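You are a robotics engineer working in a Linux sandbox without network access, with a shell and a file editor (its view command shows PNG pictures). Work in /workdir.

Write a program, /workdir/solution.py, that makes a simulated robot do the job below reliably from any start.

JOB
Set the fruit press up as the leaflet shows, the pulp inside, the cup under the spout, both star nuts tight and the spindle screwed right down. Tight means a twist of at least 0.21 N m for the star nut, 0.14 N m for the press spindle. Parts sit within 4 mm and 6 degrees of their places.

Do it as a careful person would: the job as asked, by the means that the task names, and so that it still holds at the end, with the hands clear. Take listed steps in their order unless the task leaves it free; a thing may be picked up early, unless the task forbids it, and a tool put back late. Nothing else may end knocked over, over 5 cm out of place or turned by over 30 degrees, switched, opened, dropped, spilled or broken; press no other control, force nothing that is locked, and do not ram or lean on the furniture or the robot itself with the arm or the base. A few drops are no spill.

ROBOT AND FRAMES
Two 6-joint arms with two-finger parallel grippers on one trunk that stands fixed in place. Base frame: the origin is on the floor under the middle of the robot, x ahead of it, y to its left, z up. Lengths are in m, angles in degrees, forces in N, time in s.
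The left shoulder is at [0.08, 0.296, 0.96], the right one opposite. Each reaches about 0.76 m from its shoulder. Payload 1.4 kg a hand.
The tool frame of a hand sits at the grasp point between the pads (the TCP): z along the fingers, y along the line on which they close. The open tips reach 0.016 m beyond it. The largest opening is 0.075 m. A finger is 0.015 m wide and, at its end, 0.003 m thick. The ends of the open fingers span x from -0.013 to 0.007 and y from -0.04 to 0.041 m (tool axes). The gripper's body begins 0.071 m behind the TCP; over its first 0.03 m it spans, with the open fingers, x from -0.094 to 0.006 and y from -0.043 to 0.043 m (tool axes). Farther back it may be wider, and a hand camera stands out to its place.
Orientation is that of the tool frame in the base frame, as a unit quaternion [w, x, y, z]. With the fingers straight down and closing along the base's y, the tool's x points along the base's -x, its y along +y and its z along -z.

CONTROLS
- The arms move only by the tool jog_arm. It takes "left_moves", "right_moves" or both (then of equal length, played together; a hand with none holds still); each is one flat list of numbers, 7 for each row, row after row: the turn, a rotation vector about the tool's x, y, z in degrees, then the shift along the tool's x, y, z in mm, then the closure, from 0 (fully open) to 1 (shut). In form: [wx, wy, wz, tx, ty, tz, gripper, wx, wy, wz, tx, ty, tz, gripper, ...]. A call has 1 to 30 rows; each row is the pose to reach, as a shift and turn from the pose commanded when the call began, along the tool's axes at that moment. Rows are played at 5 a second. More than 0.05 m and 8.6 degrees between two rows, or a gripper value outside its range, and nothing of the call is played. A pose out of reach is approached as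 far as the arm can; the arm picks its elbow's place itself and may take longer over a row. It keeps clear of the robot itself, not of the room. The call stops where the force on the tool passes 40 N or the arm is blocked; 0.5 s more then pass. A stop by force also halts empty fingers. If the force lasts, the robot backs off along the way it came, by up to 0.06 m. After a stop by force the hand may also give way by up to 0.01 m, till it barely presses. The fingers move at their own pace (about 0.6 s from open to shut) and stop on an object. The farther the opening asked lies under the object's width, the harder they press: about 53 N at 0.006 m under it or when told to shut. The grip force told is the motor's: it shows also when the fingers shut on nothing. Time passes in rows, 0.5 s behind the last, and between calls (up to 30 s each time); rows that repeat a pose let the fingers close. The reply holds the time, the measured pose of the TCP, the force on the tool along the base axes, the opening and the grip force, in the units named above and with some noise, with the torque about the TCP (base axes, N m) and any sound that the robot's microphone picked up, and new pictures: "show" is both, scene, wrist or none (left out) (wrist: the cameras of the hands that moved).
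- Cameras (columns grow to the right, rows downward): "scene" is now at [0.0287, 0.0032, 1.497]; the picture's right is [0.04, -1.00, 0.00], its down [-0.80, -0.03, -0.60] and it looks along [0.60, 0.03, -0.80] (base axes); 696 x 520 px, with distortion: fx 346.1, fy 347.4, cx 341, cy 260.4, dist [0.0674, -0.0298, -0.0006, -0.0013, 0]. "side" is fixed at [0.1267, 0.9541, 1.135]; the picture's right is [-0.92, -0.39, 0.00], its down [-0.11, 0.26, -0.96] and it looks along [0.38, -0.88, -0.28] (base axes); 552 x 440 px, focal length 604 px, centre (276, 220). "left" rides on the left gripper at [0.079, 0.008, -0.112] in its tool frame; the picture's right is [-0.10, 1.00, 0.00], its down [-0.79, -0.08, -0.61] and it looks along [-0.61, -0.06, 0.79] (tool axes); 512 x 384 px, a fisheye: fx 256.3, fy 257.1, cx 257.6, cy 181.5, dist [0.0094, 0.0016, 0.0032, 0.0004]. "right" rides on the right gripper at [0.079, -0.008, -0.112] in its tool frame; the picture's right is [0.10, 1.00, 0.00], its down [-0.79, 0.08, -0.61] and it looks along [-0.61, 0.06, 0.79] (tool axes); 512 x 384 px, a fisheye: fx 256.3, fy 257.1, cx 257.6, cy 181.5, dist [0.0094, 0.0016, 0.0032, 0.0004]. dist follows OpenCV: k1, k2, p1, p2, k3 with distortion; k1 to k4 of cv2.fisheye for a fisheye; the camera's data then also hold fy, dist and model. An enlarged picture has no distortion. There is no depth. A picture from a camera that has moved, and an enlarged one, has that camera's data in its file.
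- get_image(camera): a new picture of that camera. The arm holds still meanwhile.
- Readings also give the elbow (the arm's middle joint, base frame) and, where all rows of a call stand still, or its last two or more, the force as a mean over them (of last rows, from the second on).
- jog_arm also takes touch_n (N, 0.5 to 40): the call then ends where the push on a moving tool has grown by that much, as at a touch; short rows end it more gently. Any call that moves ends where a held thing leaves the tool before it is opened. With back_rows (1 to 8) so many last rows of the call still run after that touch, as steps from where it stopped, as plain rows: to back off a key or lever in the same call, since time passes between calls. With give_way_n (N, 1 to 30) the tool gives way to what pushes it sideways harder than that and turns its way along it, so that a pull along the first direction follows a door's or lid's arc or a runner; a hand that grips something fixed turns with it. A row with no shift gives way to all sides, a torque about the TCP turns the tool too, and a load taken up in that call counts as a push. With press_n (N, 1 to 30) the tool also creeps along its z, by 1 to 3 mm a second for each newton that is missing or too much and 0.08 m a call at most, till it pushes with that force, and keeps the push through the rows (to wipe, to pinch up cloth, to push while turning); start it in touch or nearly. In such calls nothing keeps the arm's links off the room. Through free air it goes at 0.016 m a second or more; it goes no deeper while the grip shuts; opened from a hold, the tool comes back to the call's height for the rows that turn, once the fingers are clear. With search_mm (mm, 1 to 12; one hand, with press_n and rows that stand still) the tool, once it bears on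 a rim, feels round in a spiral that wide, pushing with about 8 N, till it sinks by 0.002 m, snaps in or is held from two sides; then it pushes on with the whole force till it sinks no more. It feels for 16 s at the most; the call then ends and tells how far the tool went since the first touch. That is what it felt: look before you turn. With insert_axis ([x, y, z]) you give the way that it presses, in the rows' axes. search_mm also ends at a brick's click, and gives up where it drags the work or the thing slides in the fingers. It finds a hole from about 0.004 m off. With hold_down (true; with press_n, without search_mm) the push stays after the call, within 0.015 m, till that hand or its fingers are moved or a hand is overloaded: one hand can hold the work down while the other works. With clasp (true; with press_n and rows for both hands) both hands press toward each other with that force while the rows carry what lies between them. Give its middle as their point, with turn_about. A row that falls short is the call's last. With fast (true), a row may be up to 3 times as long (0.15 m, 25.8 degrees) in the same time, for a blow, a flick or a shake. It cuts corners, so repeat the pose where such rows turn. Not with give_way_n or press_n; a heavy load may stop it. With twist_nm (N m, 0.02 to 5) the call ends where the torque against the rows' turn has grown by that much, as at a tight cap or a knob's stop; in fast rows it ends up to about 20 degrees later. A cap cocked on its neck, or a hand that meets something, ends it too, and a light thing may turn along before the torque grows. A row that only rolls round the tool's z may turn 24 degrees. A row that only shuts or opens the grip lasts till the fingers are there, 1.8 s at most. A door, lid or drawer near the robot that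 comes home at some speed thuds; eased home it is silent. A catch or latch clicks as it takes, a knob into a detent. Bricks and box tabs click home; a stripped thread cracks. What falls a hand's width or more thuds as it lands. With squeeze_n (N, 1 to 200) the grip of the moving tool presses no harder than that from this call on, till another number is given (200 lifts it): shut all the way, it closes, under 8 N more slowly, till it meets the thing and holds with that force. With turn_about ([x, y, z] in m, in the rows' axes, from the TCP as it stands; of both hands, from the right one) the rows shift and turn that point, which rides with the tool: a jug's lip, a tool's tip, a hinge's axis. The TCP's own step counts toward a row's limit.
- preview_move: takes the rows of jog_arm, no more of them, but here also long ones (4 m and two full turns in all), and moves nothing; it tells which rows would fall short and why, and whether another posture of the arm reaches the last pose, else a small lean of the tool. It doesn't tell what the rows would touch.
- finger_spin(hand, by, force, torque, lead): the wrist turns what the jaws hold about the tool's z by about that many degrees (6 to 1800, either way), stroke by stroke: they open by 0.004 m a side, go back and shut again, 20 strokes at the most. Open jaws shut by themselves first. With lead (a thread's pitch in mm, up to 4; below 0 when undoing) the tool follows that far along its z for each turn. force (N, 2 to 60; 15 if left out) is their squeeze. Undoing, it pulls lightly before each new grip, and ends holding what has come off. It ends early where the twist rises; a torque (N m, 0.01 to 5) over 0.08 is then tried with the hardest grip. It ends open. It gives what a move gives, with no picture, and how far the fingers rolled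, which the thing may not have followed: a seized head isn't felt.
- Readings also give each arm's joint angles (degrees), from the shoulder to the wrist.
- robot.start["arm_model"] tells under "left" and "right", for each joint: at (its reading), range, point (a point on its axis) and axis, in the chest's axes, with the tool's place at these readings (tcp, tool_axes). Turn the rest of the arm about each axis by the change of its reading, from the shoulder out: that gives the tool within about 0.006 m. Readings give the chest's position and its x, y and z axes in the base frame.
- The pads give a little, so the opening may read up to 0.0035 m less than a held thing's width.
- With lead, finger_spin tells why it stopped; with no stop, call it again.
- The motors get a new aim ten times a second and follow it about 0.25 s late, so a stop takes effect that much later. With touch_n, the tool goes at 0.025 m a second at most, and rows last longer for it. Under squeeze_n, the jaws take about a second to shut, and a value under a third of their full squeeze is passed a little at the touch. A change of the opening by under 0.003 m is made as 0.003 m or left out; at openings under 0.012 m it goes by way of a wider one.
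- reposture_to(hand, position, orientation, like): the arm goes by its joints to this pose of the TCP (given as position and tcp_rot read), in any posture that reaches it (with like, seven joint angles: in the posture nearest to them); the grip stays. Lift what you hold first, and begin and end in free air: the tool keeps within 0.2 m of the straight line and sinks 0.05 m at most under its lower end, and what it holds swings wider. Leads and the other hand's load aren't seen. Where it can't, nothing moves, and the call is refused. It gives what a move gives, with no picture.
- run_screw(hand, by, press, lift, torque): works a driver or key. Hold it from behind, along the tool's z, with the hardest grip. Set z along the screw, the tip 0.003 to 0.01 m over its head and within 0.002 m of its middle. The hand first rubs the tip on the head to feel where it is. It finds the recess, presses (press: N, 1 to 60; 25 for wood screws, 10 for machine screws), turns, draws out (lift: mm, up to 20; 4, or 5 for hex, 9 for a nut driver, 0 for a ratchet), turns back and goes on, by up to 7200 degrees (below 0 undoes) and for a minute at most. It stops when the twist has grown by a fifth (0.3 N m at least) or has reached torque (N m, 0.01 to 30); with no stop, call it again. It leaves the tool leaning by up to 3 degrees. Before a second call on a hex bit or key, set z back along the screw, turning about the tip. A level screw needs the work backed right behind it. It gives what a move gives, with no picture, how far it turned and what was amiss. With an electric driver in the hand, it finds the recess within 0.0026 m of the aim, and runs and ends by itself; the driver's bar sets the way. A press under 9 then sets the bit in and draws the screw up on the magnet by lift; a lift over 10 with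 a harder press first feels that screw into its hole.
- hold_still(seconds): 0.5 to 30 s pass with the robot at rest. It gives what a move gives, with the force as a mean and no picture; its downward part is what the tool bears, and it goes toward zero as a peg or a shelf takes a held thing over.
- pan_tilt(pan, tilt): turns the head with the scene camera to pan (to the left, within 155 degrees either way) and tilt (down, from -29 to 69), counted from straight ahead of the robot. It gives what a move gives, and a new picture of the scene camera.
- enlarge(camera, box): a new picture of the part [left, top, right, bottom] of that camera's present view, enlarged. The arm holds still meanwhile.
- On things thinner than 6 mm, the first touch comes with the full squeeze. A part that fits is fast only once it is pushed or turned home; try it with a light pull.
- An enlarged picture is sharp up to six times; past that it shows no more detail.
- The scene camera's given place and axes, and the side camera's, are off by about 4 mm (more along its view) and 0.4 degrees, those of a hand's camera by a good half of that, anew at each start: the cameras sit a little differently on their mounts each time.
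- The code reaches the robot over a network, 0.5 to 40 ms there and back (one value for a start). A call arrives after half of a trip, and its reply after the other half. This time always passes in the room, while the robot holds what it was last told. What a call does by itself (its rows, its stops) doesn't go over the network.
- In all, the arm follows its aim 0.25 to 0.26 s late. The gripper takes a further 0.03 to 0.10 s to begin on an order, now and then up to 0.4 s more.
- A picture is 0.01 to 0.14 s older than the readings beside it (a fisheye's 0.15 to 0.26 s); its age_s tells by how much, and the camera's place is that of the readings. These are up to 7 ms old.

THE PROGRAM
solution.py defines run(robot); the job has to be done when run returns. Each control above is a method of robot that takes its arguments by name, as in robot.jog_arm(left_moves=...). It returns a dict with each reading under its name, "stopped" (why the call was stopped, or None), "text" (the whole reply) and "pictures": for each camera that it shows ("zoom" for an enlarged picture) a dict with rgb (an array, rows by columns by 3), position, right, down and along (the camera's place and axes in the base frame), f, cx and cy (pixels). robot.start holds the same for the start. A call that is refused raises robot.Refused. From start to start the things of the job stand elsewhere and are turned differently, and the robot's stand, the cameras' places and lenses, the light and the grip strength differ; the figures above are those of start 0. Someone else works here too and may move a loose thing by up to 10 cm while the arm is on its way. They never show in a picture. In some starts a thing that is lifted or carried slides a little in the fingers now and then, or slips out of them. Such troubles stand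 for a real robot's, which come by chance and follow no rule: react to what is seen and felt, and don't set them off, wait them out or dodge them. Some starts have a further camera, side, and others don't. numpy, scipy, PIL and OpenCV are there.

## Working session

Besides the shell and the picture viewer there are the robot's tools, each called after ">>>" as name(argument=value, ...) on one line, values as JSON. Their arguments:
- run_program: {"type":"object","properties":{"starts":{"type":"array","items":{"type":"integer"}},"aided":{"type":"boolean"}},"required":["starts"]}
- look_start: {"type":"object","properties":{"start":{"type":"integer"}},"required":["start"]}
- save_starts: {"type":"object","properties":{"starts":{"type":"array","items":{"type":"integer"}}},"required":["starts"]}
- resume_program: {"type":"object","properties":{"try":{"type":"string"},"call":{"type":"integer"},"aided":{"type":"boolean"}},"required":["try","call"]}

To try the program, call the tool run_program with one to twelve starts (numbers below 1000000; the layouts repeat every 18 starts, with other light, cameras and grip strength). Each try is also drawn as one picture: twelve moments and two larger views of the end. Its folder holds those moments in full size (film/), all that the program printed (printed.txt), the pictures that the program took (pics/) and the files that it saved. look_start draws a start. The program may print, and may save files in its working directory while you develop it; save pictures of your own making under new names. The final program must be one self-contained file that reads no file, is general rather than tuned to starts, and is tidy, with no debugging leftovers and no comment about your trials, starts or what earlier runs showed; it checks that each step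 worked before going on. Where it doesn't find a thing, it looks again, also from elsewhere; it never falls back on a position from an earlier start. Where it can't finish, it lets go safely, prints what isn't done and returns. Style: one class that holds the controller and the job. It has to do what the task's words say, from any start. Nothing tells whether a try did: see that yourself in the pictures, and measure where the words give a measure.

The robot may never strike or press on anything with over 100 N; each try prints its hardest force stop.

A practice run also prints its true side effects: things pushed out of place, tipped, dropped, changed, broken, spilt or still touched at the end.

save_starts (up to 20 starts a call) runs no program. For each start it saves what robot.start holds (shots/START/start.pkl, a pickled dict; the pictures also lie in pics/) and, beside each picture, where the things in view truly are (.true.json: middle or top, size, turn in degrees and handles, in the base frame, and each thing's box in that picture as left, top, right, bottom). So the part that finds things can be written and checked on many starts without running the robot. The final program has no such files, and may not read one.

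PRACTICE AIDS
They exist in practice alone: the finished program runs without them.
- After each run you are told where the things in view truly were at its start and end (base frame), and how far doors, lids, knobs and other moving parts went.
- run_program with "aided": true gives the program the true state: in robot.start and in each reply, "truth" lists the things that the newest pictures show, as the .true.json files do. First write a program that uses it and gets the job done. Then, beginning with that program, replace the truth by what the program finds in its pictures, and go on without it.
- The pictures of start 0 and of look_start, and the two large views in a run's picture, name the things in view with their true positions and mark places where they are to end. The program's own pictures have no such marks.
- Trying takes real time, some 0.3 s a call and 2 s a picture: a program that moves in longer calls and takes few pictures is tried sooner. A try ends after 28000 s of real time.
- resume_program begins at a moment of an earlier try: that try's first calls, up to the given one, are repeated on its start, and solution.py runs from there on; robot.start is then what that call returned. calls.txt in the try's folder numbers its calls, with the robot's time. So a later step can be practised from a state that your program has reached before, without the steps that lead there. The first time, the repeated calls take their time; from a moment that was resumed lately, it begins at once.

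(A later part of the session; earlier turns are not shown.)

```bash
cd /workdir; cat src/d_pictures.py
```

```text
# ---------------------------------------------------------------- pictures
# A picture is the robot's dict with one more entry: "frame", the camera's calibrated place.

GRID = 0.004
INDEPENDENT_EDGES = 30


def camera_frame(pic):
    R = np.array([pic["right"], pic["down"], pic["along"]], float).T
    return frame(pic["position"], Rotation.from_matrix(R).as_matrix())


def pixels(pic, P):
    C = apply(inv(pic["frame"]), P)
    z = np.maximum(C[..., 2], 1e-3)
    x, y = C[..., 0] / z, C[..., 1] / z
    k = pic.get("dist")
    if k is not None and pic.get("model") == "fisheye":
        r = np.hypot(x, y) + 1e-9
        t = np.arctan(r)
        s = t * (1 + k[0] * t ** 2 + k[1] * t ** 4 + k[2] * t ** 6 + k[3] * t ** 8) / r
        x, y = x * s, y * s
    elif k is not None:
        q = np.minimum(x * x + y * y, 2.5)
        s = 1 + k[0] * q + k[1] * q * q + k[4] * q ** 3
        x, y = x * s + 2 * k[2] * x * y + k[3] * (q + 2 * x * x), y * s + k[2] * (q + 2 * y * y) + 2 * k[3] * x * y
    return np.stack([pic["cx"] + pic["f"] * x, pic["cy"] + pic.get("fy", pic["f"]) * y], -1)


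def in_picture(pic, U, margin=3):
    h, w = pic["rgb"].shape[:2]
    return (U[..., 0] > margin) & (U[..., 0] < w - margin) & (U[..., 1] > margin) & (U[..., 1] < h - margin)


def sample(image, U):
    U = U.astype(np.float32) - 0.5
    return cv2.remap(image, U[..., 0], U[..., 1], cv2.INTER_LINEAR, borderMode=cv2.BORDER_REPLICATE)


def smoothed(pic, sigma):
    if ("smooth", sigma) not in pic:
        pic["smooth", sigma] = cv2.GaussianBlur(pic["rgb"].astype(np.float32), (0, 0), sigma)
    return pic["smooth", sigma]


def colours(pic):
    """Each pixel's colour class, judged against the bare table around it (which is LIGHT)."""
    if "colours" not in pic:
        rgb = smoothed(pic, 0.7) + 4
        small = cv2.resize(rgb, None, fx=0.125, fy=0.125, interpolation=cv2.INTER_AREA)
        level = small.min(2)
        size = int(np.clip(0.018 * pic["f"] / (pic["frame"][2, 3] - 0.6), 11, 61)) | 1
        closed = cv2.morphologyEx(level, cv2.MORPH_CLOSE, np.ones((size, size), np.uint8))
        bare = (level > 0.6 * small.max(2)) & (level > 0.9 * closed) & (level > 0.4 * np.percentile(level, 90))
        weight = bare.astype(np.float32)[..., None] + 1e-6
        sums = [cv2.GaussianBlur(a, (0, 0), size / 5) + 1e-3 * a.mean((0, 1)) for a in (small * weight, weight.repeat(3, 2))]
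        r, g, b = cv2.split(rgb / cv2.resize(sums[0] / sums[1], rgb.shape[1::-1]))
        warm = r > 1.3 * b
        pic["colours"] = np.select([r > 1.9 * g, warm & (g > 1.32 * b), warm, np.maximum(r, b) < 0.47, (r < 0.86) | (b > 1.1 * r)],
                                   [RED, WOOD, BROWN, DARK, GREY], LIGHT).astype(np.uint8)
    return pic["colours"]


def colours_at(pic, P):
    """The colour classes at the points P; ANY outside the picture."""
    U = pixels(pic, P)
    seen = in_picture(pic, U, 1)
    U = np.where(seen[..., None], U, 0).astype(int)
    return np.where(seen, colours(pic)[U[..., 1], U[..., 0]], ANY)


def colour_match(pic, model, T, offsets=np.zeros((1, 3))):
    """How well the model's colours fit the picture at T, for each of the offsets: 1 at best."""
    hits = [LIKENESS[colour, colours_at(pic, apply(T, P) + offsets[:, None])] for colour, P in model["inside"]]
    spills = LIKENESS[model["inside"][0][0], colours_at(pic, apply(T, model["outside"]) + offsets[:, None])]
    return np.hstack(hits).mean(1) - 0.5 * spills.mean(1)


def candidates(pic, model, rest, ground, others, count=5):
    """The frames where the model's colours fit best, for a thing that lies as rest does on one of the points ground."""
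    colour, anchor = model["inside"][0][0], apply(rest, model["inside"][0][1][0])
    ground = ground[LIKENESS[colour, colours_at(pic, ground + anchor[2] * UP)] > 0.45]
    ground = ground[unblocked(ground + anchor[2] * UP, pic["frame"][:3, 3], others)]
    period = model["period"] if lean(rest) < 1 else 360
    found = []
    for yaw in np.arange(0, period, 6 if model["radius"] > 0.1 else 10) if period else [0]:
        T = spun(2, yaw) @ frame(-anchor * [1, 1, 0]) @ rest
        score = colour_match(pic, model, T, ground)
        found += [(score[i], frame(ground[i]) @ T) for i in np.argsort(-score)[:12 if period else 400] if score[i] > 0.4]
    best = []
    for score, T in sorted(found, key=lambda f: -f[0]):
        if len(best) < count and all(norm(T[:3, 3] - B[:3, 3]) > 0.012 or norm(T[:3, 0] - B[:3, 0]) > 0.3 for B in best):
            best.append(T)
    return best


def unblocked(P, eye, blockers):
    """Which of the points P are hidden from eye by none of the blockers (solids, frame, skin)."""
    keep = np.ones(len(P), bool)
    for solids, B, skin in blockers:
        keep[keep] = ~hidden(solids, apply(inv(B), P[keep]), apply(inv(B), eye), skin)
    return keep


def seen_edges(pic, model, T, blockers=()):
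    eye = apply(inv(T), pic["frame"][:3, 3])
    E = edges_from(model, eye)
    view = unit(eye - E[:, :3])
    E = E[((view * E[:, 10:13]).sum(1) * (view * E[:, 13:16]).sum(1) <= 0) & (np.abs((view * E[:, 3:6]).sum(1)) < 0.97)]
    E = E[in_picture(pic, pixels(pic, apply(T, E[:, :3])))]
    E = E[~hidden(model["solids"], E[:, :3] + 2 * MM * (E[:, 10:13] + E[:, 13:16]), eye)]
    return E[unblocked(apply(T, E[:, :3]), pic["frame"][:3, 3], blockers)]


def edge_geometry(pic, E, T):
    """Pixels, picture normals, and how far each edge moves along its normal for a nudge of T."""
    P = apply(T, E[:, :3])
    U = pixels(pic, P)
    G = np.stack([(pixels(pic, P + 1e-5 * e) - U) * 1e5 for e in np.eye(3)], -1)
    t = unit(np.einsum("nij,nj->ni", G, E[:, 3:6] @ T[:3, :3].T))
    n = np.c_[-t[:, 1], t[:, 0]]
    n *= np.where(np.einsum("ni,nij,nj->n", n, G, E[:, 6:9] @ T[:3, :3].T) < 0, -1.0, 1.0)[:, None]
    G = np.einsum("ni,nij->nj", n, G)
    return U, n, np.c_[G, np.cross(P - T[:3, 3], G)]


def contrast(E, step, level):
    """How strongly each colour step (edge, place, colour) at this level of brightness speaks for its edge."""
    step, tint = step / (level.max(2, keepdims=True) + 40), E[:, 9].astype(int)
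    g = np.einsum("nsc,nc->ns", step, TINTS[tint])
    g[tint == ANY] = 0.58 * np.linalg.norm(step[tint == ANY], axis=2)
    return g


def likely_frames(pic, model, prior, covariance, blockers, random, count):
    """Of many frames drawn around prior, those at which the model's edges meet the most contrast."""
    E = seen_edges(pic, model, prior, blockers)
    if len(E) < 12:
        return []
    E = E[::1 + len(E) // 160]
    n, P = edge_geometry(pic, E, prior)[1], apply(prior, E[:, :3])
    X = random.multivariate_normal(np.zeros(6), 1.5 * covariance, 900)
    moves = X[:, :3] + np.cross(X[:, 3:], (P - prior[:3, 3])[:, None])
    U = pixels(pic, P[:, None] + moves)
    width = float(np.clip(round(0.12 * np.einsum("ni,nsi->ns", n, U).std(1).mean()), 1, 6))
    a, b = (sample(smoothed(pic, 0.7 * width), U + s * width * n[:, None]) for s in (1, -1))
    score = np.sqrt(contrast(E, a - b, (a + b) / 2).clip(0, 0.15)).mean(0)
    best = []
    for i in np.argsort(-score)[:100]:
        if len(best) < count and all(np.abs(U[:, i] - U[:, k]).mean() > 1.5 * width for k in best):
            best.append(i)
    return [nudged(prior, X[i]) for i in best]


def find_edges(pic, E, U, n, reach):
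    """Offset of the likeliest edge within reach pixels along each normal, and its strength (0 where there is none)."""
    stride = 1.0 if reach < 9 else 2.0 if reach < 24 else 3.0
    s = np.arange(-math.ceil(reach / stride) - 2, math.ceil(reach / stride) + 3) * stride
    image, t = smoothed(pic, 0.7 * stride), np.c_[-n[:, 1], n[:, 0]]
    V = sum(sample(image, (U + t * w * stride)[:, None] + n[:, None] * s[None, :, None]) for w in (-1.5, 0, 1.5)) / 3
    g = contrast(E, V[:, 2:] - V[:, :-2], V[:, 1:-1])
    a, b, c, s = g[:, :-2], g[:, 1:-1], g[:, 2:], s[2:-2]
    merit = np.where((b >= a) & (b > c) & (b > 0.025), np.sqrt(b.clip(0, 0.35)) * np.exp(-0.8 * (s / reach) ** 2), 0)
    i, k = np.arange(len(E)), merit.argmax(1)
    a, b, c, found = a[i, k], b[i, k], c[i, k], merit[i, k] > 0
    return np.where(found, s[k] + stride * 0.5 * (a - c) / np.minimum(a - 2 * b + c, -1e-9), 0), np.where(found, b, 0)


def fit_edges(pic, model, prior, covariance, blockers=(), start=None, reach=0.008):
    """Fits the model's edges to the picture, from start and searching reach metres wide at first.

    Gives the frame, the share of the edges that were met there, and the information that they hold on its nudge.
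    """
    T = prior if start is None else start
    scale = pic["f"] / norm(T[:3, 3] - pic["frame"][:3, 3])
    finest = max(2.0, model["rough"] * scale)
    stiffness = np.linalg.inv(covariance)
    for step, width in enumerate([*np.geomspace(max(min(reach * scale, 45), finest), finest, 7), finest]):
        if step % 2 == 0:
            E = seen_edges(pic, model, T, blockers)
        if len(E) < 12:
            return prior, 0.0, np.zeros((6, 6))
        U, n, J = edge_geometry(pic, E, T)
        d, strength = find_edges(pic, E, U, n, width)
        x, pull = np.zeros(6), stiffness @ gap_to(prior, T)
        for _ in range(4):
            w = np.sqrt(strength.clip(0, 0.2) / 0.2) / (1 + ((d - J @ x) / (0.3 * width)) ** 2) / (0.5 * width) ** 2
            w *= min(1.0, INDEPENDENT_EDGES / len(E)) * (width / finest) ** 2
            H = J.T @ (J * w[:, None])
            x = np.linalg.solve(H + stiffness, J.T @ (w * d) - pull)
        T = nudged(T, x)
    return T, float(np.mean((np.abs(d - J @ x) < 0.6 * finest) & (strength > 0))), H


def best_fit(pic, model, prior, covariance, blockers, random):
    """Fits the model from prior and, unless that meets nearly all its edges, from other likely frames."""
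    width = math.sqrt(np.trace(covariance[:3, :3]))
    fits = [fit_edges(pic, model, prior, covariance, blockers, reach=min(0.015, 0.001 + width))]
    for start in likely_frames(pic, model, prior, covariance, blockers, random, 5) if fits[0][1] < 0.88 else ():
        fits.append(fit_edges(pic, model, prior, covariance, blockers, start, 0.001 + 0.25 * width))
    return max(fits, key=lambda f: f[1] - 0.004 * gap_to(prior, f[0]) @ np.linalg.solve(covariance, gap_to(prior, f[0])))


def patches_on(pic, height, classes, least):
    """A level grid of points, and the outlines (in grid steps) of the patches of these colours at least so wide on it."""
    X, Y = np.meshgrid(np.arange(0.16, 1.1, GRID), np.arange(-0.9, 0.9, GRID), indexing="ij")
    P = np.stack([X, Y, np.full(X.shape, height)], -1)
    size = round(least / GRID)
    mask = cv2.morphologyEx(np.isin(colours_at(pic, P), classes).astype(np.uint8), cv2.MORPH_OPEN, np.ones((size, size), np.uint8))
    return P, cv2.findContours(mask, cv2.RETR_EXTERNAL, cv2.CHAIN_APPROX_SIMPLE)[0]


def table_top(pic, height):
    """A grid of points on the table: within the common outline of the large bare patches in the picture."""
    P, patches = patches_on(pic, height, [LIGHT], 0.036)
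    large = [c for c in patches if cv2.contourArea(c) * GRID ** 2 > 0.06]
    inside = np.ones(P.shape[:2], np.uint8)
    if large:
        inside = cv2.dilate(cv2.fillConvexPoly(0 * inside, cv2.convexHull(np.vstack(large)), 1), np.ones((7, 7), np.uint8))
    return P[inside > 0]


def leaflet_shape(pic, base, blockers):
    """The standing leaflet as an obstacle: the room over the reddish drawings that show beyond the base."""
    P, patches = patches_on(pic, base[2, 3], [RED, BROWN], 0.008)
    spots = [P[c[:, 0, 1], c[:, 0, 0]] for c in patches if cv2.contourArea(c) * GRID ** 2 < 0.01]
    spots = [s for s in spots if s[:, 0].min() > base[0, 3] + 0.15 and np.abs(s[:, 1] - base[1, 3]).max() < 0.4
             and unblocked(s.mean(0)[None], pic["frame"][:3, 3], blockers)[0]]
    if len(spots) < 3:
        return shape(radius=2000)
    grown = (np.vstack(spots)[:, None] + around(0.04, 0))[..., :2].reshape(-1, 2) / MM
    corners = cv2.boxPoints(cv2.minAreaRect(grown.astype(np.float32)))
    return shape(solids=[prism(sorted(corners, key=lambda c: heading(c - corners.mean(0))), 0, 300)], radius=2000)


def find_thing(pic, model, rests, ground, others, blockers):
    """Searches the picture for a thing that lies in one of the ways rests; gives (score, frame) for each likely place."""
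    found = []
    for rest in rests:
        for guess in candidates(pic, model, rest, ground, others):
            T, share, _ = fit_edges(pic, model, guess, doubt((6, 6, 0.5), (0.3, 0.3, 6)), blockers, reach=0.006)
            found.append((share + colour_match(pic, model, T)[0], T))
    return found
```

```bash
cd /workdir; cat src/f_core.py
```

```text
# ---------------------------------------------------------------- the controller and the job

# What is calibrated. For each arm: its joints' zero errors, their backlash, its camera's mount, its own stand, and
# what error is left in the present posture. Then the scene camera's mount and the place of the base.
ZERO, LASH, MOUNT, STAND, DRIFT = ({h: np.arange(6) + 6 * k + 30 * i for i, h in enumerate(HANDS)} for k in range(5))
MOUNT["scene"], BASE = np.arange(60, 66), np.arange(66, 72)
DRIFT_SPREAD = spread(0.35, 0.05)
PARK = {h: np.radians([60 * SIDE[h], -15, 110, 80, 0, 0]) for h in HANDS}
PLATFORM = prism(oblong(-400, 160, -440, 440), 0, 850)
NO_GAP = 0.03
HOVER = 44.0
EASY = 3.5
LOOSE = ("rack", "beam", "plate", "hoop", "strainer", "parcel", "block", "cup", "spindle", "nut0", "nut1")


class FruitPress:
    """A step that cannot be done raises RuntimeError."""

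    def __init__(self, robot):
        self.robot = robot
        self.random = np.random.default_rng(0)
        chest = np.array(robot.start["chest position"])
        self.shoulder = {h: chest + [0.06, 0.3 * SIDE[h], 0] for h in HANDS}
        arm = np.r_[np.radians([1.5, 1.2, 1.2, 2.5, 2.5, 2.5, 0.12, 0.08, 0.06, 0.06, 0.08, 0.1]), spread(2, 0.3),
                    spread((5, 5, 3), (0.5, 0.6, 0.1)), DRIFT_SPREAD]
        self.cal = np.zeros(72)
        self.cal_doubt = np.diag(np.r_[arm, arm, spread((4, 4, 6), 0.4), spread((50, 50, 6), (0.03, 0.03, 10))] ** 2)
        self.calibrated = set()
        self.read, self.q = {}, {}
        self.lash_side = {h: np.zeros(6) for h in HANDS}
        self.note(robot.start)
        self.aim = dict(self.q)
        self.lag = {h: np.stack([np.radians([0, -0.25, -0.15, 0, 0, 0]), JOINT_FRICTION], 1) for h in HANDS}
        self.lag_doubt = {h: np.tile(np.diag(np.radians([0.2, 0.25]) ** 2), (6, 1, 1)) for h in HANDS}
        self.opening = {h: FULL_OPENING for h in HANDS}
        self.lens = {c: dict(robot.start["pictures"][c]) for c in (*HANDS, "scene")}
        self.camera_place = {h: apply(inv(self.read[h]), self.lens[h]["position"]) for h in HANDS}
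        for c in self.lens:
            self.locate_camera(c, self.lens[c])
        self.place = {}
        self.shapes = dict(SHAPES)
        self.table = 0.74
        self.ground = None
        self.held = None
        self.seated = {}
        self.racked = {}
        self.doubtful = set()

    # ------------------------------------------------------------ readings and calibration

    def note(self, reply):
        self.last, self.fresh = reply, True
        for h in HANDS:
            self.read[h] = frame(reply[h + "_position"], Rotation.from_quat(np.roll(reply[h + "_tcp_rot"], -1)).as_matrix())
            self.follow(h, joints_for(self.shoulder[h], self.read[h]))
        return reply

    def follow(self, h, q):
        """Notes that the motors have gone on to q: backlash is taken up and the error left over fades."""
        step, self.q[h] = q - self.q.get(h, q), q
        self.lash_side[h] = np.clip(self.lash_side[h] + step / math.radians(0.15), -1, 1)
        keep = math.exp(-max(0.0, math.degrees(norm(step)) - 0.3) / 25)
        self.cal[DRIFT[h]] *= keep
        self.cal_doubt[DRIFT[h]] *= keep
        self.cal_doubt[:, DRIFT[h]] *= keep
        self.cal_doubt[DRIFT[h], DRIFT[h]] += (1 - keep ** 2) * DRIFT_SPREAD ** 2

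    def joints(self, h):
        """Where the joints truly are."""
        return self.q[h] + self.cal[ZERO[h]] - self.cal[LASH[h]] * self.lash_side[h]

    def stand(self, h, cal=None):
        """Takes frames from where the arm's model has them to where they are."""
        return nudged(frame(self.shoulder[h]), (self.cal if cal is None else cal)[STAND[h]]) @ frame(-self.shoulder[h])

    def tools_at(self, h, Q):
        return self.stand(h) @ chain(self.shoulder[h], Q)[0]

    def tool(self, h):
        return nudged(self.tools_at(h, self.joints(h)), self.cal[DRIFT[h]])

    def joints_at(self, h, T):
        return joints_for(self.shoulder[h], inv(self.stand(h)) @ np.asarray(T))

    def room_in_joints(self, h, Q):
        return np.minimum(joint_room(Q - self.cal[ZERO[h]]), np.degrees(Q[..., 2] - JOINT_LOW[2]) / 3)

    def gap(self, h):
        return self.last[h + "_finger_gap"] / MM

    def locate_camera(self, camera, pic):
        """Notes what is needed to place a picture's camera under any calibration."""
        pic["camera"], pic["given"] = camera, camera_frame(pic)
        if camera in HANDS:
            pic["given"] = frame(self.camera_place[camera], self.read[camera][:3, :3].T @ pic["given"][:3, :3])
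            pic["q"], pic["lash_side"] = self.q[camera], self.lash_side[camera]
        pic["frame"] = self.camera_at(pic, self.cal)
        return pic

    def camera_at(self, pic, cal):
        h = pic["camera"]
        if h == "scene":
            A = np.kron(np.eye(2), self.lens[h]["given"][:3, :3])
            return nudged(pic["given"], A @ cal[MOUNT[h]])
        T = self.stand(h, cal) @ chain(self.shoulder[h], pic["q"] + cal[ZERO[h]] - cal[LASH[h]] * pic["lash_side"])[0]
        return nudged(T, cal[DRIFT[h]]) @ nudged(pic["given"], cal[MOUNT[h]])

    def apparent_base(self, pic, cal):
        """Where the base would seem to be in the picture if cal were the truth, and how that changes with cal."""
        def seems(x):
            return pic["frame"] @ inv(self.camera_at(pic, x)) @ nudged(self.place["base"], x[BASE])

        h, T, J = pic["camera"], seems(cal), np.zeros((6, len(cal)))
        for i in np.r_[MOUNT[h], BASE, (*ZERO[h], *LASH[h], *STAND[h], *DRIFT[h]) if h in HANDS else ()].astype(int):
            J[:, i] = gap_to(T, seems(cal + 1e-5 * (np.arange(len(cal)) == i))) * 1e5
        return T, J

    def sight_base(self, pic, least=0.5):
        """Measures the base in the picture and improves the calibration by it. Tells whether it was seen."""
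        expected, J = self.apparent_base(pic, self.cal)
        S = J @ self.cal_doubt @ J.T
        width = float(np.sqrt(np.trace(S[:3, :3])))
        model, blockers = self.model_of("base"), self.blockers(pic, *self.parts_of("base"))
        for _ in range(1 if width < 0.003 else 4):
            seen, share, H = best_fit(pic, model, expected, 2 * S + doubt(0.7, 0.15), blockers, self.random)
            if share > least:
                break
        self.share = share
        if share < least:
            return False
        noise = np.linalg.inv(H + np.linalg.inv(doubt(30, 10))) + doubt((0.2, 0.2, 0.5), 0.1, pic["frame"])
        cal = self.cal
        for _ in range(3 if width > 0.003 else 1):
            expected, J = self.apparent_base(pic, cal) if cal is not self.cal else (expected, J)
            K = self.cal_doubt @ J.T @ np.linalg.inv(J @ self.cal_doubt @ J.T + noise)
            cal = self.cal + K @ (gap_to(expected, seen) + J @ (cal - self.cal))
        self.cal_doubt = self.cal_doubt - K @ J @ self.cal_doubt
        self.cal_doubt = (self.cal_doubt + self.cal_doubt.T) / 2
        self.put_base(nudged(self.place["base"], cal[BASE]))
        self.cal, self.cal[BASE] = cal, 0
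        pic["frame"] = self.camera_at(pic, self.cal)
        return True

    def loosen_base(self, mm=0.2, deg=0.1):
        """Allows for the base having been pushed by about so much."""
        self.cal_doubt[BASE, BASE] += spread((mm, mm, 0), (0, 0, deg)) ** 2

    def put_base(self, T):
        """Notes the base's place, with all that sits on it; the table's height goes by it."""
        for name in self.place:
            self.place[name] = frame((T[2, 3] - self.table) * UP) @ self.place[name]
        self.place["base"], self.table = T, T[2, 3]
        self.place.update({name: T @ seat for name, seat in self.seated.items()})

    # ------------------------------------------------------------ moving

    def friction(self, h, q):
        """How far each joint trails its aim; the shoulder's friction grows with the reach."""
        reach = UPPER_ARM * math.sin(q[1]) + FOREARM * math.sin(q[1] + q[2] - FOREARM_KINK)
        return self.lag[h][:, 1] + np.radians([0, 1.7 * (reach - 0.36), 0, 0, 0, 0])

    def sag(self, h, q, force, point):
        """How much farther the joints must be aimed to exert this force at a point (in the tool's frame)."""
        J = jacobian(self.shoulder[h], q, apply(chain(self.shoulder[h], q)[0], point))
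        return J[:3].T @ force / JOINT_STIFFNESS

    def play(self, h, path, rest=0, press=0.0, free=True, **options):
        """Takes the arm along a path of joint angles, aiming beyond it by what friction and load hold it back.

        rest rows are added at the end, press newtons push downward there, and free tells that nothing is touched.
        """
        q, way, side, aims = self.joints(h), np.zeros(6), self.lash_side[h], []
        for k, goal in enumerate(path):
            way = np.clip(way + (goal - q) / math.radians(0.08), -1, 1)
            side = np.clip(side + (goal - q) / math.radians(0.15), -1, 1)
            q = goal
            lift = (self.held["weight"] if self.held and self.held["hand"] == h else 0.0) - press * (k + 1) / len(path)
            point = self.held["grip"][:3, 3] if self.held else np.zeros(3)
            aims.append(goal - self.cal[ZERO[h]] + self.cal[LASH[h]] * side + self.lag[h][:, 0] + self.friction(h, goal) * way
                        + (self.sag(h, goal, lift * UP, point) if lift else 0))
        done = self.send(h, aims + aims[-1:] * rest, path, **options)
        if done and free and rest >= 2:
            self.learn_lag(h, way, path[-1] - self.joints(h))
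        return done

    def send(self, h, aims, path=(), **options):
        """Plays the aims as rows, with more rows where a step is too long. Tells whether it got to their end."""
        rows = [(self.aim[h], chain(self.shoulder[h], self.aim[h])[0])]
        for aim in np.clip(aims, JOINT_LOW - 0.02, JOINT_HIGH + 0.02):
            start, step = rows[-1][0], gap_to(rows[-1][1], chain(self.shoulder[h], aim)[0])
            n = max(1, math.ceil(norm(step[:3]) / 0.047), math.ceil(math.degrees(norm(step[3:])) / 8.2))
            rows += [(q, chain(self.shoulder[h], q)[0]) for q in np.linspace(start, aim, n + 1)[1:]]
        for q in path[2:-3]:
            self.follow(h, q - self.cal[ZERO[h]])
        for first in range(1, len(rows), 30):
            chunk, origin = rows[first:first + 30], inv(rows[first - 1][1])
            moves = [np.r_[np.degrees(rotvec(origin @ T)), (origin @ T)[:3, 3] / MM, 1 - self.opening[h] / FULL_OPENING] for _, T in chunk]
            reply = self.robot.jog_arm(**{h + "_moves": np.ravel(moves).tolist()}, **options)
            self.aim[h] = chunk[-1][0]
            stopped = bool(reply["stopped"]) or "as far as the arm can" in reply["text"]
            if stopped or first + 30 >= len(rows):
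                self.note(reply)
            if stopped:
                self.find_aim(h)
            if self.carried(h) and self.gap(h) < max(0.4 * self.held["gap"], self.held["gap"] - 12):
                name, self.held = self.held["name"], None
                raise RuntimeError(f"the {name} slipped out of the fingers")
            if stopped:
                return False
        return True

    def find_aim(self, h):
        """After a stop, reckons from the motors' torque what pose they now aim at."""
        reply = self.note(self.robot.hold_still(seconds=0.6))
        J = jacobian(self.shoulder[h], self.q[h], self.read[h][:3, 3])
        self.aim[h] = self.q[h] - J.T @ np.r_[reply[h + "_force"], reply[h + "_ft_torque"]] / JOINT_STIFFNESS

    def learn_lag(self, h, way, miss):
        """Improves each moved joint's bias and friction by how far it fell short."""
        for j in np.flatnonzero((np.abs(way) > 0.99) & (np.abs(miss) < math.radians(2.5))):
            P, row = self.lag_doubt[h][j] + np.diag(np.radians([0.07, 0.04]) ** 2), np.array([1, way[j]])
            K = P @ row / (row @ P @ row + JOINT_SCATTER[j] ** 2)
            self.lag[h][j] += K * miss[j]
            self.lag_doubt[h][j] = P - np.outer(K, row @ P)

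    def line_to(self, h, T, step=12.0):
        """Joint angles along the straight way of the tool to T, about step millimetres apart and easing off at the end."""
        start, drift = self.tools_at(h, self.joints(h)), self.cal[DRIFT[h]]
        way = gap_to(start, nudged(T, -drift))
        n = max(2, math.ceil(1.3 * max(norm(way[:3]) / MM / step, math.degrees(norm(way[3:])) / 6)))
        return self.joints_at(h, [nudged(start, way * math.sin(math.pi / 2 * k / n)) for k in range(1, n + 1)])

    def glide(self, h, T, step=12.0, rest=3, **options):
        path = self.line_to(h, T, step)
        if self.room_in_joints(h, path).min() < min(0.0, self.room_in_joints(h, self.joints(h))) - 1:
            raise RuntimeError("a straight move is out of reach")
        return self.play(h, path, rest, **options)

    def settle(self, h, goal, tolerance, point=np.eye(4), tries=5):
        """Brings a frame that rides with the tool to goal, moving only those joints that are worth their scatter."""
        for _ in range(tries):
            q, now = self.joints(h), self.tool(h) @ point
            error = gap_to(now, goal) / tolerance
            if norm(error[:2]) < 1 and np.abs(error).max() < 1:
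                return True
            J, choices = jacobian(self.shoulder[h], q, apply(inv(self.stand(h)), now[:3, 3])) / tolerance[:, None], []
            for moved in map(np.array, itertools.product((0, 1), repeat=6)):
                A = J * moved
                step = np.linalg.solve(A.T @ A + 50 * np.eye(6), A.T @ error)
                step *= np.abs(step) > math.radians(0.08)
                choices.append((np.sum((error - J @ step) ** 2) + np.sum((J * JOINT_SCATTER * (step != 0)) ** 2), step))
            step = min(choices, key=lambda c: c[0])[1]
            if not step.any():
                break
            self.play(h, [q + step / 2, q + step], 3)
        return np.abs(gap_to(self.tool(h) @ point, goal) / tolerance).max() < 2

    def set_opening(self, h, opening, **options):
        self.opening[h] = opening
        self.send(h, [self.aim[h]] * 2, **options)

    # ------------------------------------------------------------ keeping clear

    def shape_of(self, name):
        return self.shapes[kind_of(name)]

    def surroundings(self, h):
        """The robot's own stand and its other, parked arm, as solids."""
        y = -SIDE[h]
        return [PLATFORM, prism(oblong(-200, 90, -110, 110), 0, 1600), tube(75, 850, 1050, at=(60, 300 * SIDE[h])),
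                tube(110, 850, 1330, at=(80, 340 * y)), tube(90, 985, 1330, at=(150, 465 * y))]

    def clearance(self, h, Q, opening, skip=(), carried=None, fine=False):
        """For each posture in Q the least distance of hand, wrist and carried part (name, grip) from anything else.

        With fine, as for a slow and measured move, the fingertips' distance counts up to threefold.
        """
        spheres = hand_spheres(SIDE[h], round(opening))
        own = len(spheres)
        if carried:
            edges = self.shape_of(carried[0])["edges"][::3, :3]
            spheres = np.vstack([spheres, np.c_[apply(carried[1], edges), np.zeros(len(edges))]])
            skip = (*skip, carried[0])
        centres, radii = arm_spheres(self.shoulder[h], np.atleast_2d(Q), spheres)
        P = apply(self.stand(h), centres.reshape(-1, 3))
        d = np.minimum(P[:, 2] - self.table, np.minimum(P[:, 1] - self.ground[:, 1].min(), 0.1))
        near = (P[:, 0] < 0.32) & (np.tile(np.arange(len(radii)), len(centres)) < len(radii) - 2)
        d[near] = np.minimum(d[near], distance(self.surroundings(h), P[near]))
        low = np.flatnonzero(P[:, 2] < self.table + 0.36)
        for name, T in self.place.items():
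            if name not in skip:
                model = self.shape_of(name)
                near = low[((P[low] - T[:3, 3]) ** 2).sum(1) < (model["radius"] + 0.06) ** 2]
                d[near] = np.minimum(d[near], distance(model["solids"], apply(inv(T), P[near])))
        d = d.reshape(len(centres), -1) - radii
        d[:, :own] *= np.interp(spheres[:own, 2], [-0.04, 0], [1, 3]) if fine else 1
        return np.minimum(np.delete(d, np.s_[own:len(spheres)], 1).min(1), d[:, own:len(spheres)].min(1, initial=NO_GAP))

    def carried(self, h):
        return (self.held["name"], self.held["grip"]) if self.held and self.held["hand"] == h else None

    def joint_path(self, h, stops):
        """Joint angles through the stops, in rows as long as they may be, gentle at both ends."""
        fine = np.vstack([np.linspace(a, b, 20, endpoint=False) for a, b in zip(stops, stops[1:])] + [stops[-1]])
        T = chain(self.shoulder[h], fine)[0]
        turn = np.linalg.norm(np.diff(T[:, :3, :3], axis=0), axis=(1, 2)) / math.sqrt(2)
        along = np.r_[0, np.cumsum(np.maximum(np.linalg.norm(np.diff(T[:, :3, 3], axis=0), axis=1) / 0.04, turn / math.radians(7)) + 1e-9)]
        speed = np.minimum(1.0, np.minimum(np.arange(1, math.ceil(along[-1]) + 4), np.arange(math.ceil(along[-1]) + 3, 0, -1)) / 3.5)
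        at = np.cumsum(speed) / speed.sum() * along[-1]
        return np.stack([np.interp(at, along, fine[:, j]) for j in range(6)], 1)

    def route(self, h, goal):
        """A clear path from the present posture to goal, over higher postures where the direct one is not."""
        start = self.joints(h)
        margin = 0.02 if h in self.calibrated else 0.029
        opening = max(self.gap(h), self.opening[h])
        ends = self.clearance(h, [start, goal], opening, carried=self.carried(h))
        lifts = np.radians([[-10, 0, 0], [-10, 10, -15], [-20, 20, -10], [0, -8, -10]])
        options = [[]] + [[(t, size * lift) for t in at] for size in (0.5, 1, 2) for at in ([0.5], [0.05, 0.95]) for lift in lifts]
        options += [[(t, self.random.normal([-0.25, 0, -0.2], 0.25)) for t in np.sort(self.random.random(2))] for _ in range(150)]
        best = (-np.inf, None)
        for vias in options:
            stops = [start + t * (goal - start) + np.r_[0, lift, 0, 0] for t, lift in vias]
            path = self.joint_path(h, [start, *[q.clip(JOINT_LOW + 0.12, JOINT_HIGH - 0.12) for q in stops], goal])
            fine = np.vstack([path, (path[1:] + path[:-1]) / 2])
            p, ends_at = self.tools_at(h, fine)[:, :3, 3], self.tools_at(h, [start, goal])[:, :3, 3]
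            need = np.minimum(margin, (ends[:, None] - 0.002 + 0.15 * np.linalg.norm(p - ends_at[:, None], axis=2)).min(0))
            slack = (self.clearance(h, fine, opening, carried=self.carried(h)) - need).min()
            if slack >= 0:
                return path
            best = max(best, (slack, path), key=lambda b: b[0])
        if best[0] < -0.008:
            raise RuntimeError("there is no clear way for the arm")
        return best[1]

    def go(self, h, goal, rest=4):
        """Takes the arm to the posture goal, after parking the other one."""
        other = HANDS[h == "left"]
        if goal is not PARK[h]:
            self.park(other)
        for _ in range(3):
            if self.play(h, self.route(h, goal), rest):
                return
        raise RuntimeError("the arm is blocked")

    def park(self, h):
        if np.abs(self.joints(h) - PARK[h]).max() > math.radians(10):
            self.go(h, PARK[h], 0)
```

```bash
cd /workdir; cat src/g_see.py src/h_plan.py
```

```text
    # ------------------------------------------------------------ seeing

    def picture(self, camera, P=None):
        """A new picture of the camera, enlarged on the points P if there are any."""
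        lens = self.lens[camera]
        if camera in HANDS and not self.fresh:
            self.note(self.robot.hold_still(seconds=0.5))
        self.fresh = False
        if P is None:
            return self.locate_camera(camera, dict(self.robot.get_image(camera=camera)["pictures"][camera]))
        now = dict(lens, q=self.q.get(camera), lash_side=self.lash_side.get(camera))
        U, size = pixels(dict(lens, frame=self.camera_at(now, self.cal)), P), np.array(lens["rgb"].shape[1::-1])
        low, high = U.min(0).clip(0, size), U.max(0).clip(0, size)
        box = np.clip(max(high - low) + 16, 100, 300) * np.array([1, 0.75])
        corner = np.clip((low + high - box) / 2, 0, size - box)
        reply = self.robot.enlarge(camera=camera, box=[int(v) for v in (*corner, *(corner + box))])
        return self.locate_camera(camera, dict(reply["pictures"]["zoom"]))

    def bounds(self, name, T=None, margin=0.0):
        """Points that span a thing, with a margin."""
        P = self.shape_of(name)["edges"][:, :3]
        return apply(self.place[name] if T is None else T, P + margin * unit(P - P.mean(0)))

    def blockers(self, pic, *names):
        """What may hide the things named in a picture."""
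        out = [(self.shape_of(n)["solids"], T, -0.5 * MM) for n, T in self.place.items() if n not in names and n != "leaflet"]
        if pic["camera"] in HANDS:
            h = pic["camera"]
            out.append((hand_solids(self.gap(h)), self.tool(h), -1.5 * MM))
            if self.carried(h) and self.held["name"] not in names:
                out.append((self.shape_of(self.held["name"])["solids"], self.tool(h) @ self.held["grip"], -2 * MM))
        return out

    def viewpoints(self, h, point, reach=(0.26, 0.36), skip=()):
        """Clear postures from which the hand's camera has the point in view, at a distance within reach."""
        n, yaw = 400, heading(point - self.shoulder[h])
        frames = []
        for turn, tilt, roll, angle, d in self.random.uniform((-110, -10, -20, 14, reach[0]), (110, 45, 20, 24, reach[1]), (n, 5)):
            sight = self.camera_place[h] + d * spun(1, -angle)[:3, 2]
            frames.append(hand_frame(point, yaw + turn, tilt) @ spun(0, roll) @ frame(-sight))
        Q, frames = self.joints_at(h, frames), np.array(frames)
        good = np.flatnonzero(self.room_in_joints(h, Q) > 8)
        good = good[self.clearance(h, Q[good], FULL_OPENING, carried=self.carried(h)) >= 0.029] if len(good) else good
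        blockers = [(self.shape_of(name)["solids"], T, -5 * MM) for name, T in self.place.items() if name not in skip]
        return Q[[i for i in good if not skip or unblocked(point[None], apply(frames[i], self.camera_place[h]), blockers)[0]]]

    def calibrate(self, h):
        """Looks at the base from postures that differ as much as they can."""
        if h in self.calibrated:
            return
        self.park(HANDS[h == "left"])
        middle = apply(self.place["base"], [0.02, 0, 0.05])
        Q = self.viewpoints(h, middle)
        weights = np.array([3, 1.5, 1, 1.5, 1.5, 0.6])
        visited, seen = [], 0
        for _ in range(10):
            if seen == 6 or not len(Q):
                break
            apart = [np.linalg.norm((Q - q) * weights, axis=1) for q in visited]
            visited.append(Q[np.argmax(np.min(apart, 0)) if visited else np.argmin(np.abs(Q - Q.mean(0)).sum(1))])
            self.go(h, visited[-1], 5)
            before = {name: inv(self.place["base"]) @ T for name, T in self.place.items()}
            seen += self.sight_base(self.picture(h, middle + around(0.125, 0)), 0.6)
            self.place = {name: self.place["base"] @ T for name, T in before.items()}
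        if seen < 3:
            raise RuntimeError(f"the {h} hand's camera does not find the base")
        self.calibrated.add(h)

    def rests(self, name):
        """The ways in which a thing may lie on the table."""
        return [lying_spindle()] if name == "spindle" else [np.eye(4)]

    def parts_of(self, name):
        """A thing with those others that are measured as one with it."""
        return (name, *{"rack": self.racked, "base": [n for n in ("hoop", "beam") if n in self.seated]}.get(name, ()))

    def model_of(self, name):
        if name == "rack":
            return rack_shape(self.racked.values())
        return joined(self.shape_of(name), [(self.shape_of(n), self.seated[n]) for n in self.parts_of(name)[1:]])

    def overlaps(self, name, T):
        """Tells whether the thing at T would lie within another one."""
        for other, B in self.place.items():
            if other not in self.parts_of(name):
                for a, b, between in ((name, other, inv(B) @ T), (other, name, inv(T) @ B)):
                    P = np.vstack([np.zeros((0, 3))] + [P for _, P in self.shape_of(a)["inside"]])
                    if np.any(distance(self.shape_of(b)["solids"], apply(between, P)) < -3 * MM):
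                        return True
        return False

    def search(self, pics, names, least=1.1, where=slice(None)):
        """Searches the free table in the pictures for the things named and notes their places; the best fits come first."""
        ground, found = self.ground[where] * [1, 1, 0] + self.table * UP, []
        for pic, name in itertools.product(pics, {kind_of(n): n for n in names}.values()):
            others = [(self.shape_of(n)["solids"], T, 0.0) for n, T in self.place.items()]
            found += [(score, kind_of(name), T) for score, T in
                      find_thing(pic, self.model_of(name), self.rests(name), ground, others, self.blockers(pic))]
        for score, kind, T in sorted(found, key=lambda f: -f[0]):
            name = next((n for n in names if kind_of(n) == kind and n not in self.place), None)
            if name and score >= least and not self.overlaps(name, T):
                self.put(name, T)
        return all(name in self.place for name in names)

    def measure(self, pic, name, prior, covariance):
        """Fits a thing that is about at prior to the picture; gives its frame and the share of its edges that were met."""
        return best_fit(pic, self.model_of(name), prior, covariance, self.blockers(pic, *self.parts_of(name)), self.random)[:2]

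    def put(self, name, T):
        """Notes a thing's place, with what it holds."""
        if name == "base":
            self.put_base(T)
        self.place[name] = T
        if name == "rack":
            self.place.update({stave: T @ RACK_POCKETS[k] for stave, k in self.racked.items()})

    def overview(self, pan=0.0, tilt=56.0):
        reply = self.note(self.robot.pan_tilt(pan=pan, tilt=tilt))
        self.lens["scene"] = dict(reply["pictures"]["scene"], given=camera_frame(reply["pictures"]["scene"]))
        return self.locate_camera("scene", self.lens["scene"])

    def tiles(self):
        """Enlarged pictures from the head of the table around the base."""
        middle = self.place["base"][:3, 3]
        return [self.picture("scene", middle + points([-0.22, 0.24], [y - 0.24, y + 0.24], [0])) for y in (0.3, 0, -0.34)]

    def survey(self):
        """Parks the arms and finds the things from the head."""
        for h in HANDS:
            self.play(h, self.joint_path(h, [self.joints(h), np.r_[self.joints(h)[0], PARK[h][1:]], PARK[h]]))
        pic = self.overview()
        self.ground = table_top(pic, self.table)
        if not self.search([pic], ["base"]) or not self.sight_base(self.picture("scene", self.bounds("base"))):
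            raise RuntimeError("the press base is not to be seen")
        pic["frame"] = self.camera_at(pic, self.cal)
        self.racked = {f"stave{k}": k for k in range(10)}
        pics = self.tiles()
        self.search([pic], ["rack", "beam"])
        self.search(pics, [n for n in LOOSE if n not in self.place and kind_of(n) not in ("nut", "spindle")])
        self.shapes["leaflet"] = leaflet_shape(pic, self.place["base"], self.blockers(pic))
        self.place["leaflet"] = flat(0, 0, self.table)
        self.search(pics, [n for n in LOOSE if n not in self.place], 0.95)

    # ------------------------------------------------------------ choosing grips

    def turnings(self, name):
        """The turns about its own axis that make no difference to a thing."""
        return np.array([spun(2, a) for a in np.arange(0, 360, self.shape_of(name)["period"] or 15)])

    def efforts(self, h, tools, openings, skip=(), grace=0.0):
        """How awkward each way is, from near limits and near things; infinite where it cannot be gone.

        tools holds the tool's frames as [way, stop], and openings the jaws' opening on each way; grace eases the margins.
        """
        Q = self.joints_at(h, tools)
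        room = self.room_in_joints(h, Q).min(1) - 2 + grace
        clear = np.where(room > 0, NO_GAP, 0)
        for stop, opening in itertools.product(range(Q.shape[1]), set(openings)):
            ways = np.flatnonzero((clear > 0) & (openings == opening))
            if len(ways):
                clear[ways] = np.minimum(clear[ways], self.clearance(h, Q[ways, stop], opening, skip, fine=True) + 2 * grace * MM)
        return np.where(clear > 0, 3 / (room.clip(0) + 0.5) + 3 / (clear.clip(0) / MM + 0.5), np.inf)

    def holds(self, h, name, options, stops, skip=(), grace=0.0):
        """For each grip the least effort of holding the thing at all the frames stops, and the turn that gives it."""
        turnings, poses = self.turnings(name), np.array([g["pose"] for g in options])
        tools = np.array(stops)[None, None] @ turnings[None, :, None] @ poses[:, None, None]
        openings = np.repeat([g["opening"] for g in options], len(turnings))
        effort = self.efforts(h, tools.reshape(-1, len(stops), 4, 4), openings, skip, grace).reshape(len(options), -1)
        return effort.min(1), turnings[effort.argmin(1)]

    def ways_to_take(self, h, name, T, options):
        """The grips with which the hand can take the thing from T."""
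        effort, turn = self.holds(h, name, options, [T, raised(T, HOVER / 2), raised(T, HOVER)])
        return [{"hand": h, "grip": g, "take": t, "effort": e + g["cost"]} for g, e, t in zip(options, effort, turn) if e < np.inf]

    def ways_to_put(self, h, name, target, options, grace=0.0):
        """For each grip the easiest way to put the thing in its place, or None."""
        best = [None] * len(options)
        for approach, drop in itertools.product(target["approaches"], target["drops"]) if options else ():
            corners = np.array([*approach, (0, 0, drop)], float)
            stops = [self.beside(target, p) for p in (*corners[::-1], *(corners[1:] + corners[:-1]) / 2)]
            effort, turn = self.holds(h, name, options, stops, [name], grace)
            for i, e in enumerate(effort + 0.06 * drop):
                if e < (best[i]["effort"] if best[i] else np.inf):
                    best[i] = {"effort": e, "put": turn[i], "approach": approach, "drop": drop}
        return best

    def target_frame(self, target):
        return target["pose"] if target.get("loose") else self.place["base"] @ target["pose"]

    def beside(self, target, offset):
        """The target's frame shifted by so many millimetres: along its own axes on the press, along the room's on the table."""
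        return shift(*offset) @ target["pose"] if target.get("loose") else self.target_frame(target) @ shift(*offset)

    def plans(self, name, target):
        """The ways to take a thing and put it in its place with one grip, the easiest first."""
        found = []
        for h in HANDS:
            takes = self.ways_to_take(h, name, self.place[name], GRIPS[kind_of(name)])
            puts = self.ways_to_put(h, name, target, [way["grip"] for way in takes])
            found += [{**take, **put, "effort": take["effort"] + put["effort"]} for take, put in zip(takes, puts) if put]
        return sorted(found, key=lambda plan: plan["effort"])

    def free_slots(self):
        return [slot for slot in SLOTS if not any(np.allclose(slot["pose"], T) for T in self.seated.values())]

    def spots(self, name):
        """Places where a thing can be set down for a while."""
        if kind_of(name) == "stave":
            yield from self.free_slots()
            return
        model = self.shape_of(name)
        ground = self.ground[(self.ground[:, 0] > 0.24) & (self.ground[:, 0] < 0.5) & (np.abs(self.ground[:, 1]) < 0.45)]
        for p in self.random.permutation(ground)[:1500]:
            T = flat(p[0], p[1], self.table, self.random.uniform(0, 360)) @ self.rests(name)[0]
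            P = apply(T, edges_from(model, UP + [1, 0, 0])[:, :3])
            if all(distance(self.shape_of(n)["solids"], apply(inv(B), P)).min() > 0.025 for n, B in self.place.items() if n != name):
                yield dict(seat(T, 0, 2.5, from_above(HOVER)), loose=True)

    def choose(self, name, target):
        """The plan for a thing's next move and where that ends: at the target, or at a spot where it is gripped anew."""
        best = [(plan["effort"], plan, target) for plan in self.plans(name, target)[:1]]
        here = self.place[name]
        for spot in itertools.islice(self.spots(name), 60):
            if best and best[0][0] < EASY:
                break
            for first in self.plans(name, spot)[:1] if spot is not target else ():
                self.place[name] = self.target_frame(spot)
                best += [((first["effort"] + then["effort"]) * 0.7 + 1.5, first, spot) for then in self.plans(name, target)[:1]]
                self.place[name] = here
            best.sort(key=lambda b: b[0])
        if not best:
            raise RuntimeError(f"no grip takes the {name} to its place")
        return best[0][1:]

    def slot_order(self):
        """The free slots in an order that leaves room for the fingers: worked out backward, the easiest one last."""
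        place, slots, order = dict(self.place), self.free_slots(), []
        takes = {h: [(id(way["grip"]), way["effort"]) for name in self.racked for way in self.ways_to_take(h, name, place[name], GRIPS["stave"])]
                 for h in HANDS}
        takes = {h: [min([3.0] + [e for key, e in takes[h] if key == id(g)]) for g in GRIPS["stave"]] for h in HANDS}
        self.place.update({f"stave{100 + k}": self.target_frame(slot) for k, slot in enumerate(slots)})

        def effort(k):
            return min([1e3] + [take + put["effort"] for h in HANDS
                                for take, put in zip(takes[h], self.ways_to_put(h, f"stave{100 + k}", slots[k], GRIPS["stave"])) if put])

        while len(order) < len(slots):
            order.append(min(set(range(len(slots))) - set(order), key=effort))
            del self.place[f"stave{100 + order[-1]}"]
        return [slots[k] for k in order[::-1]]
```

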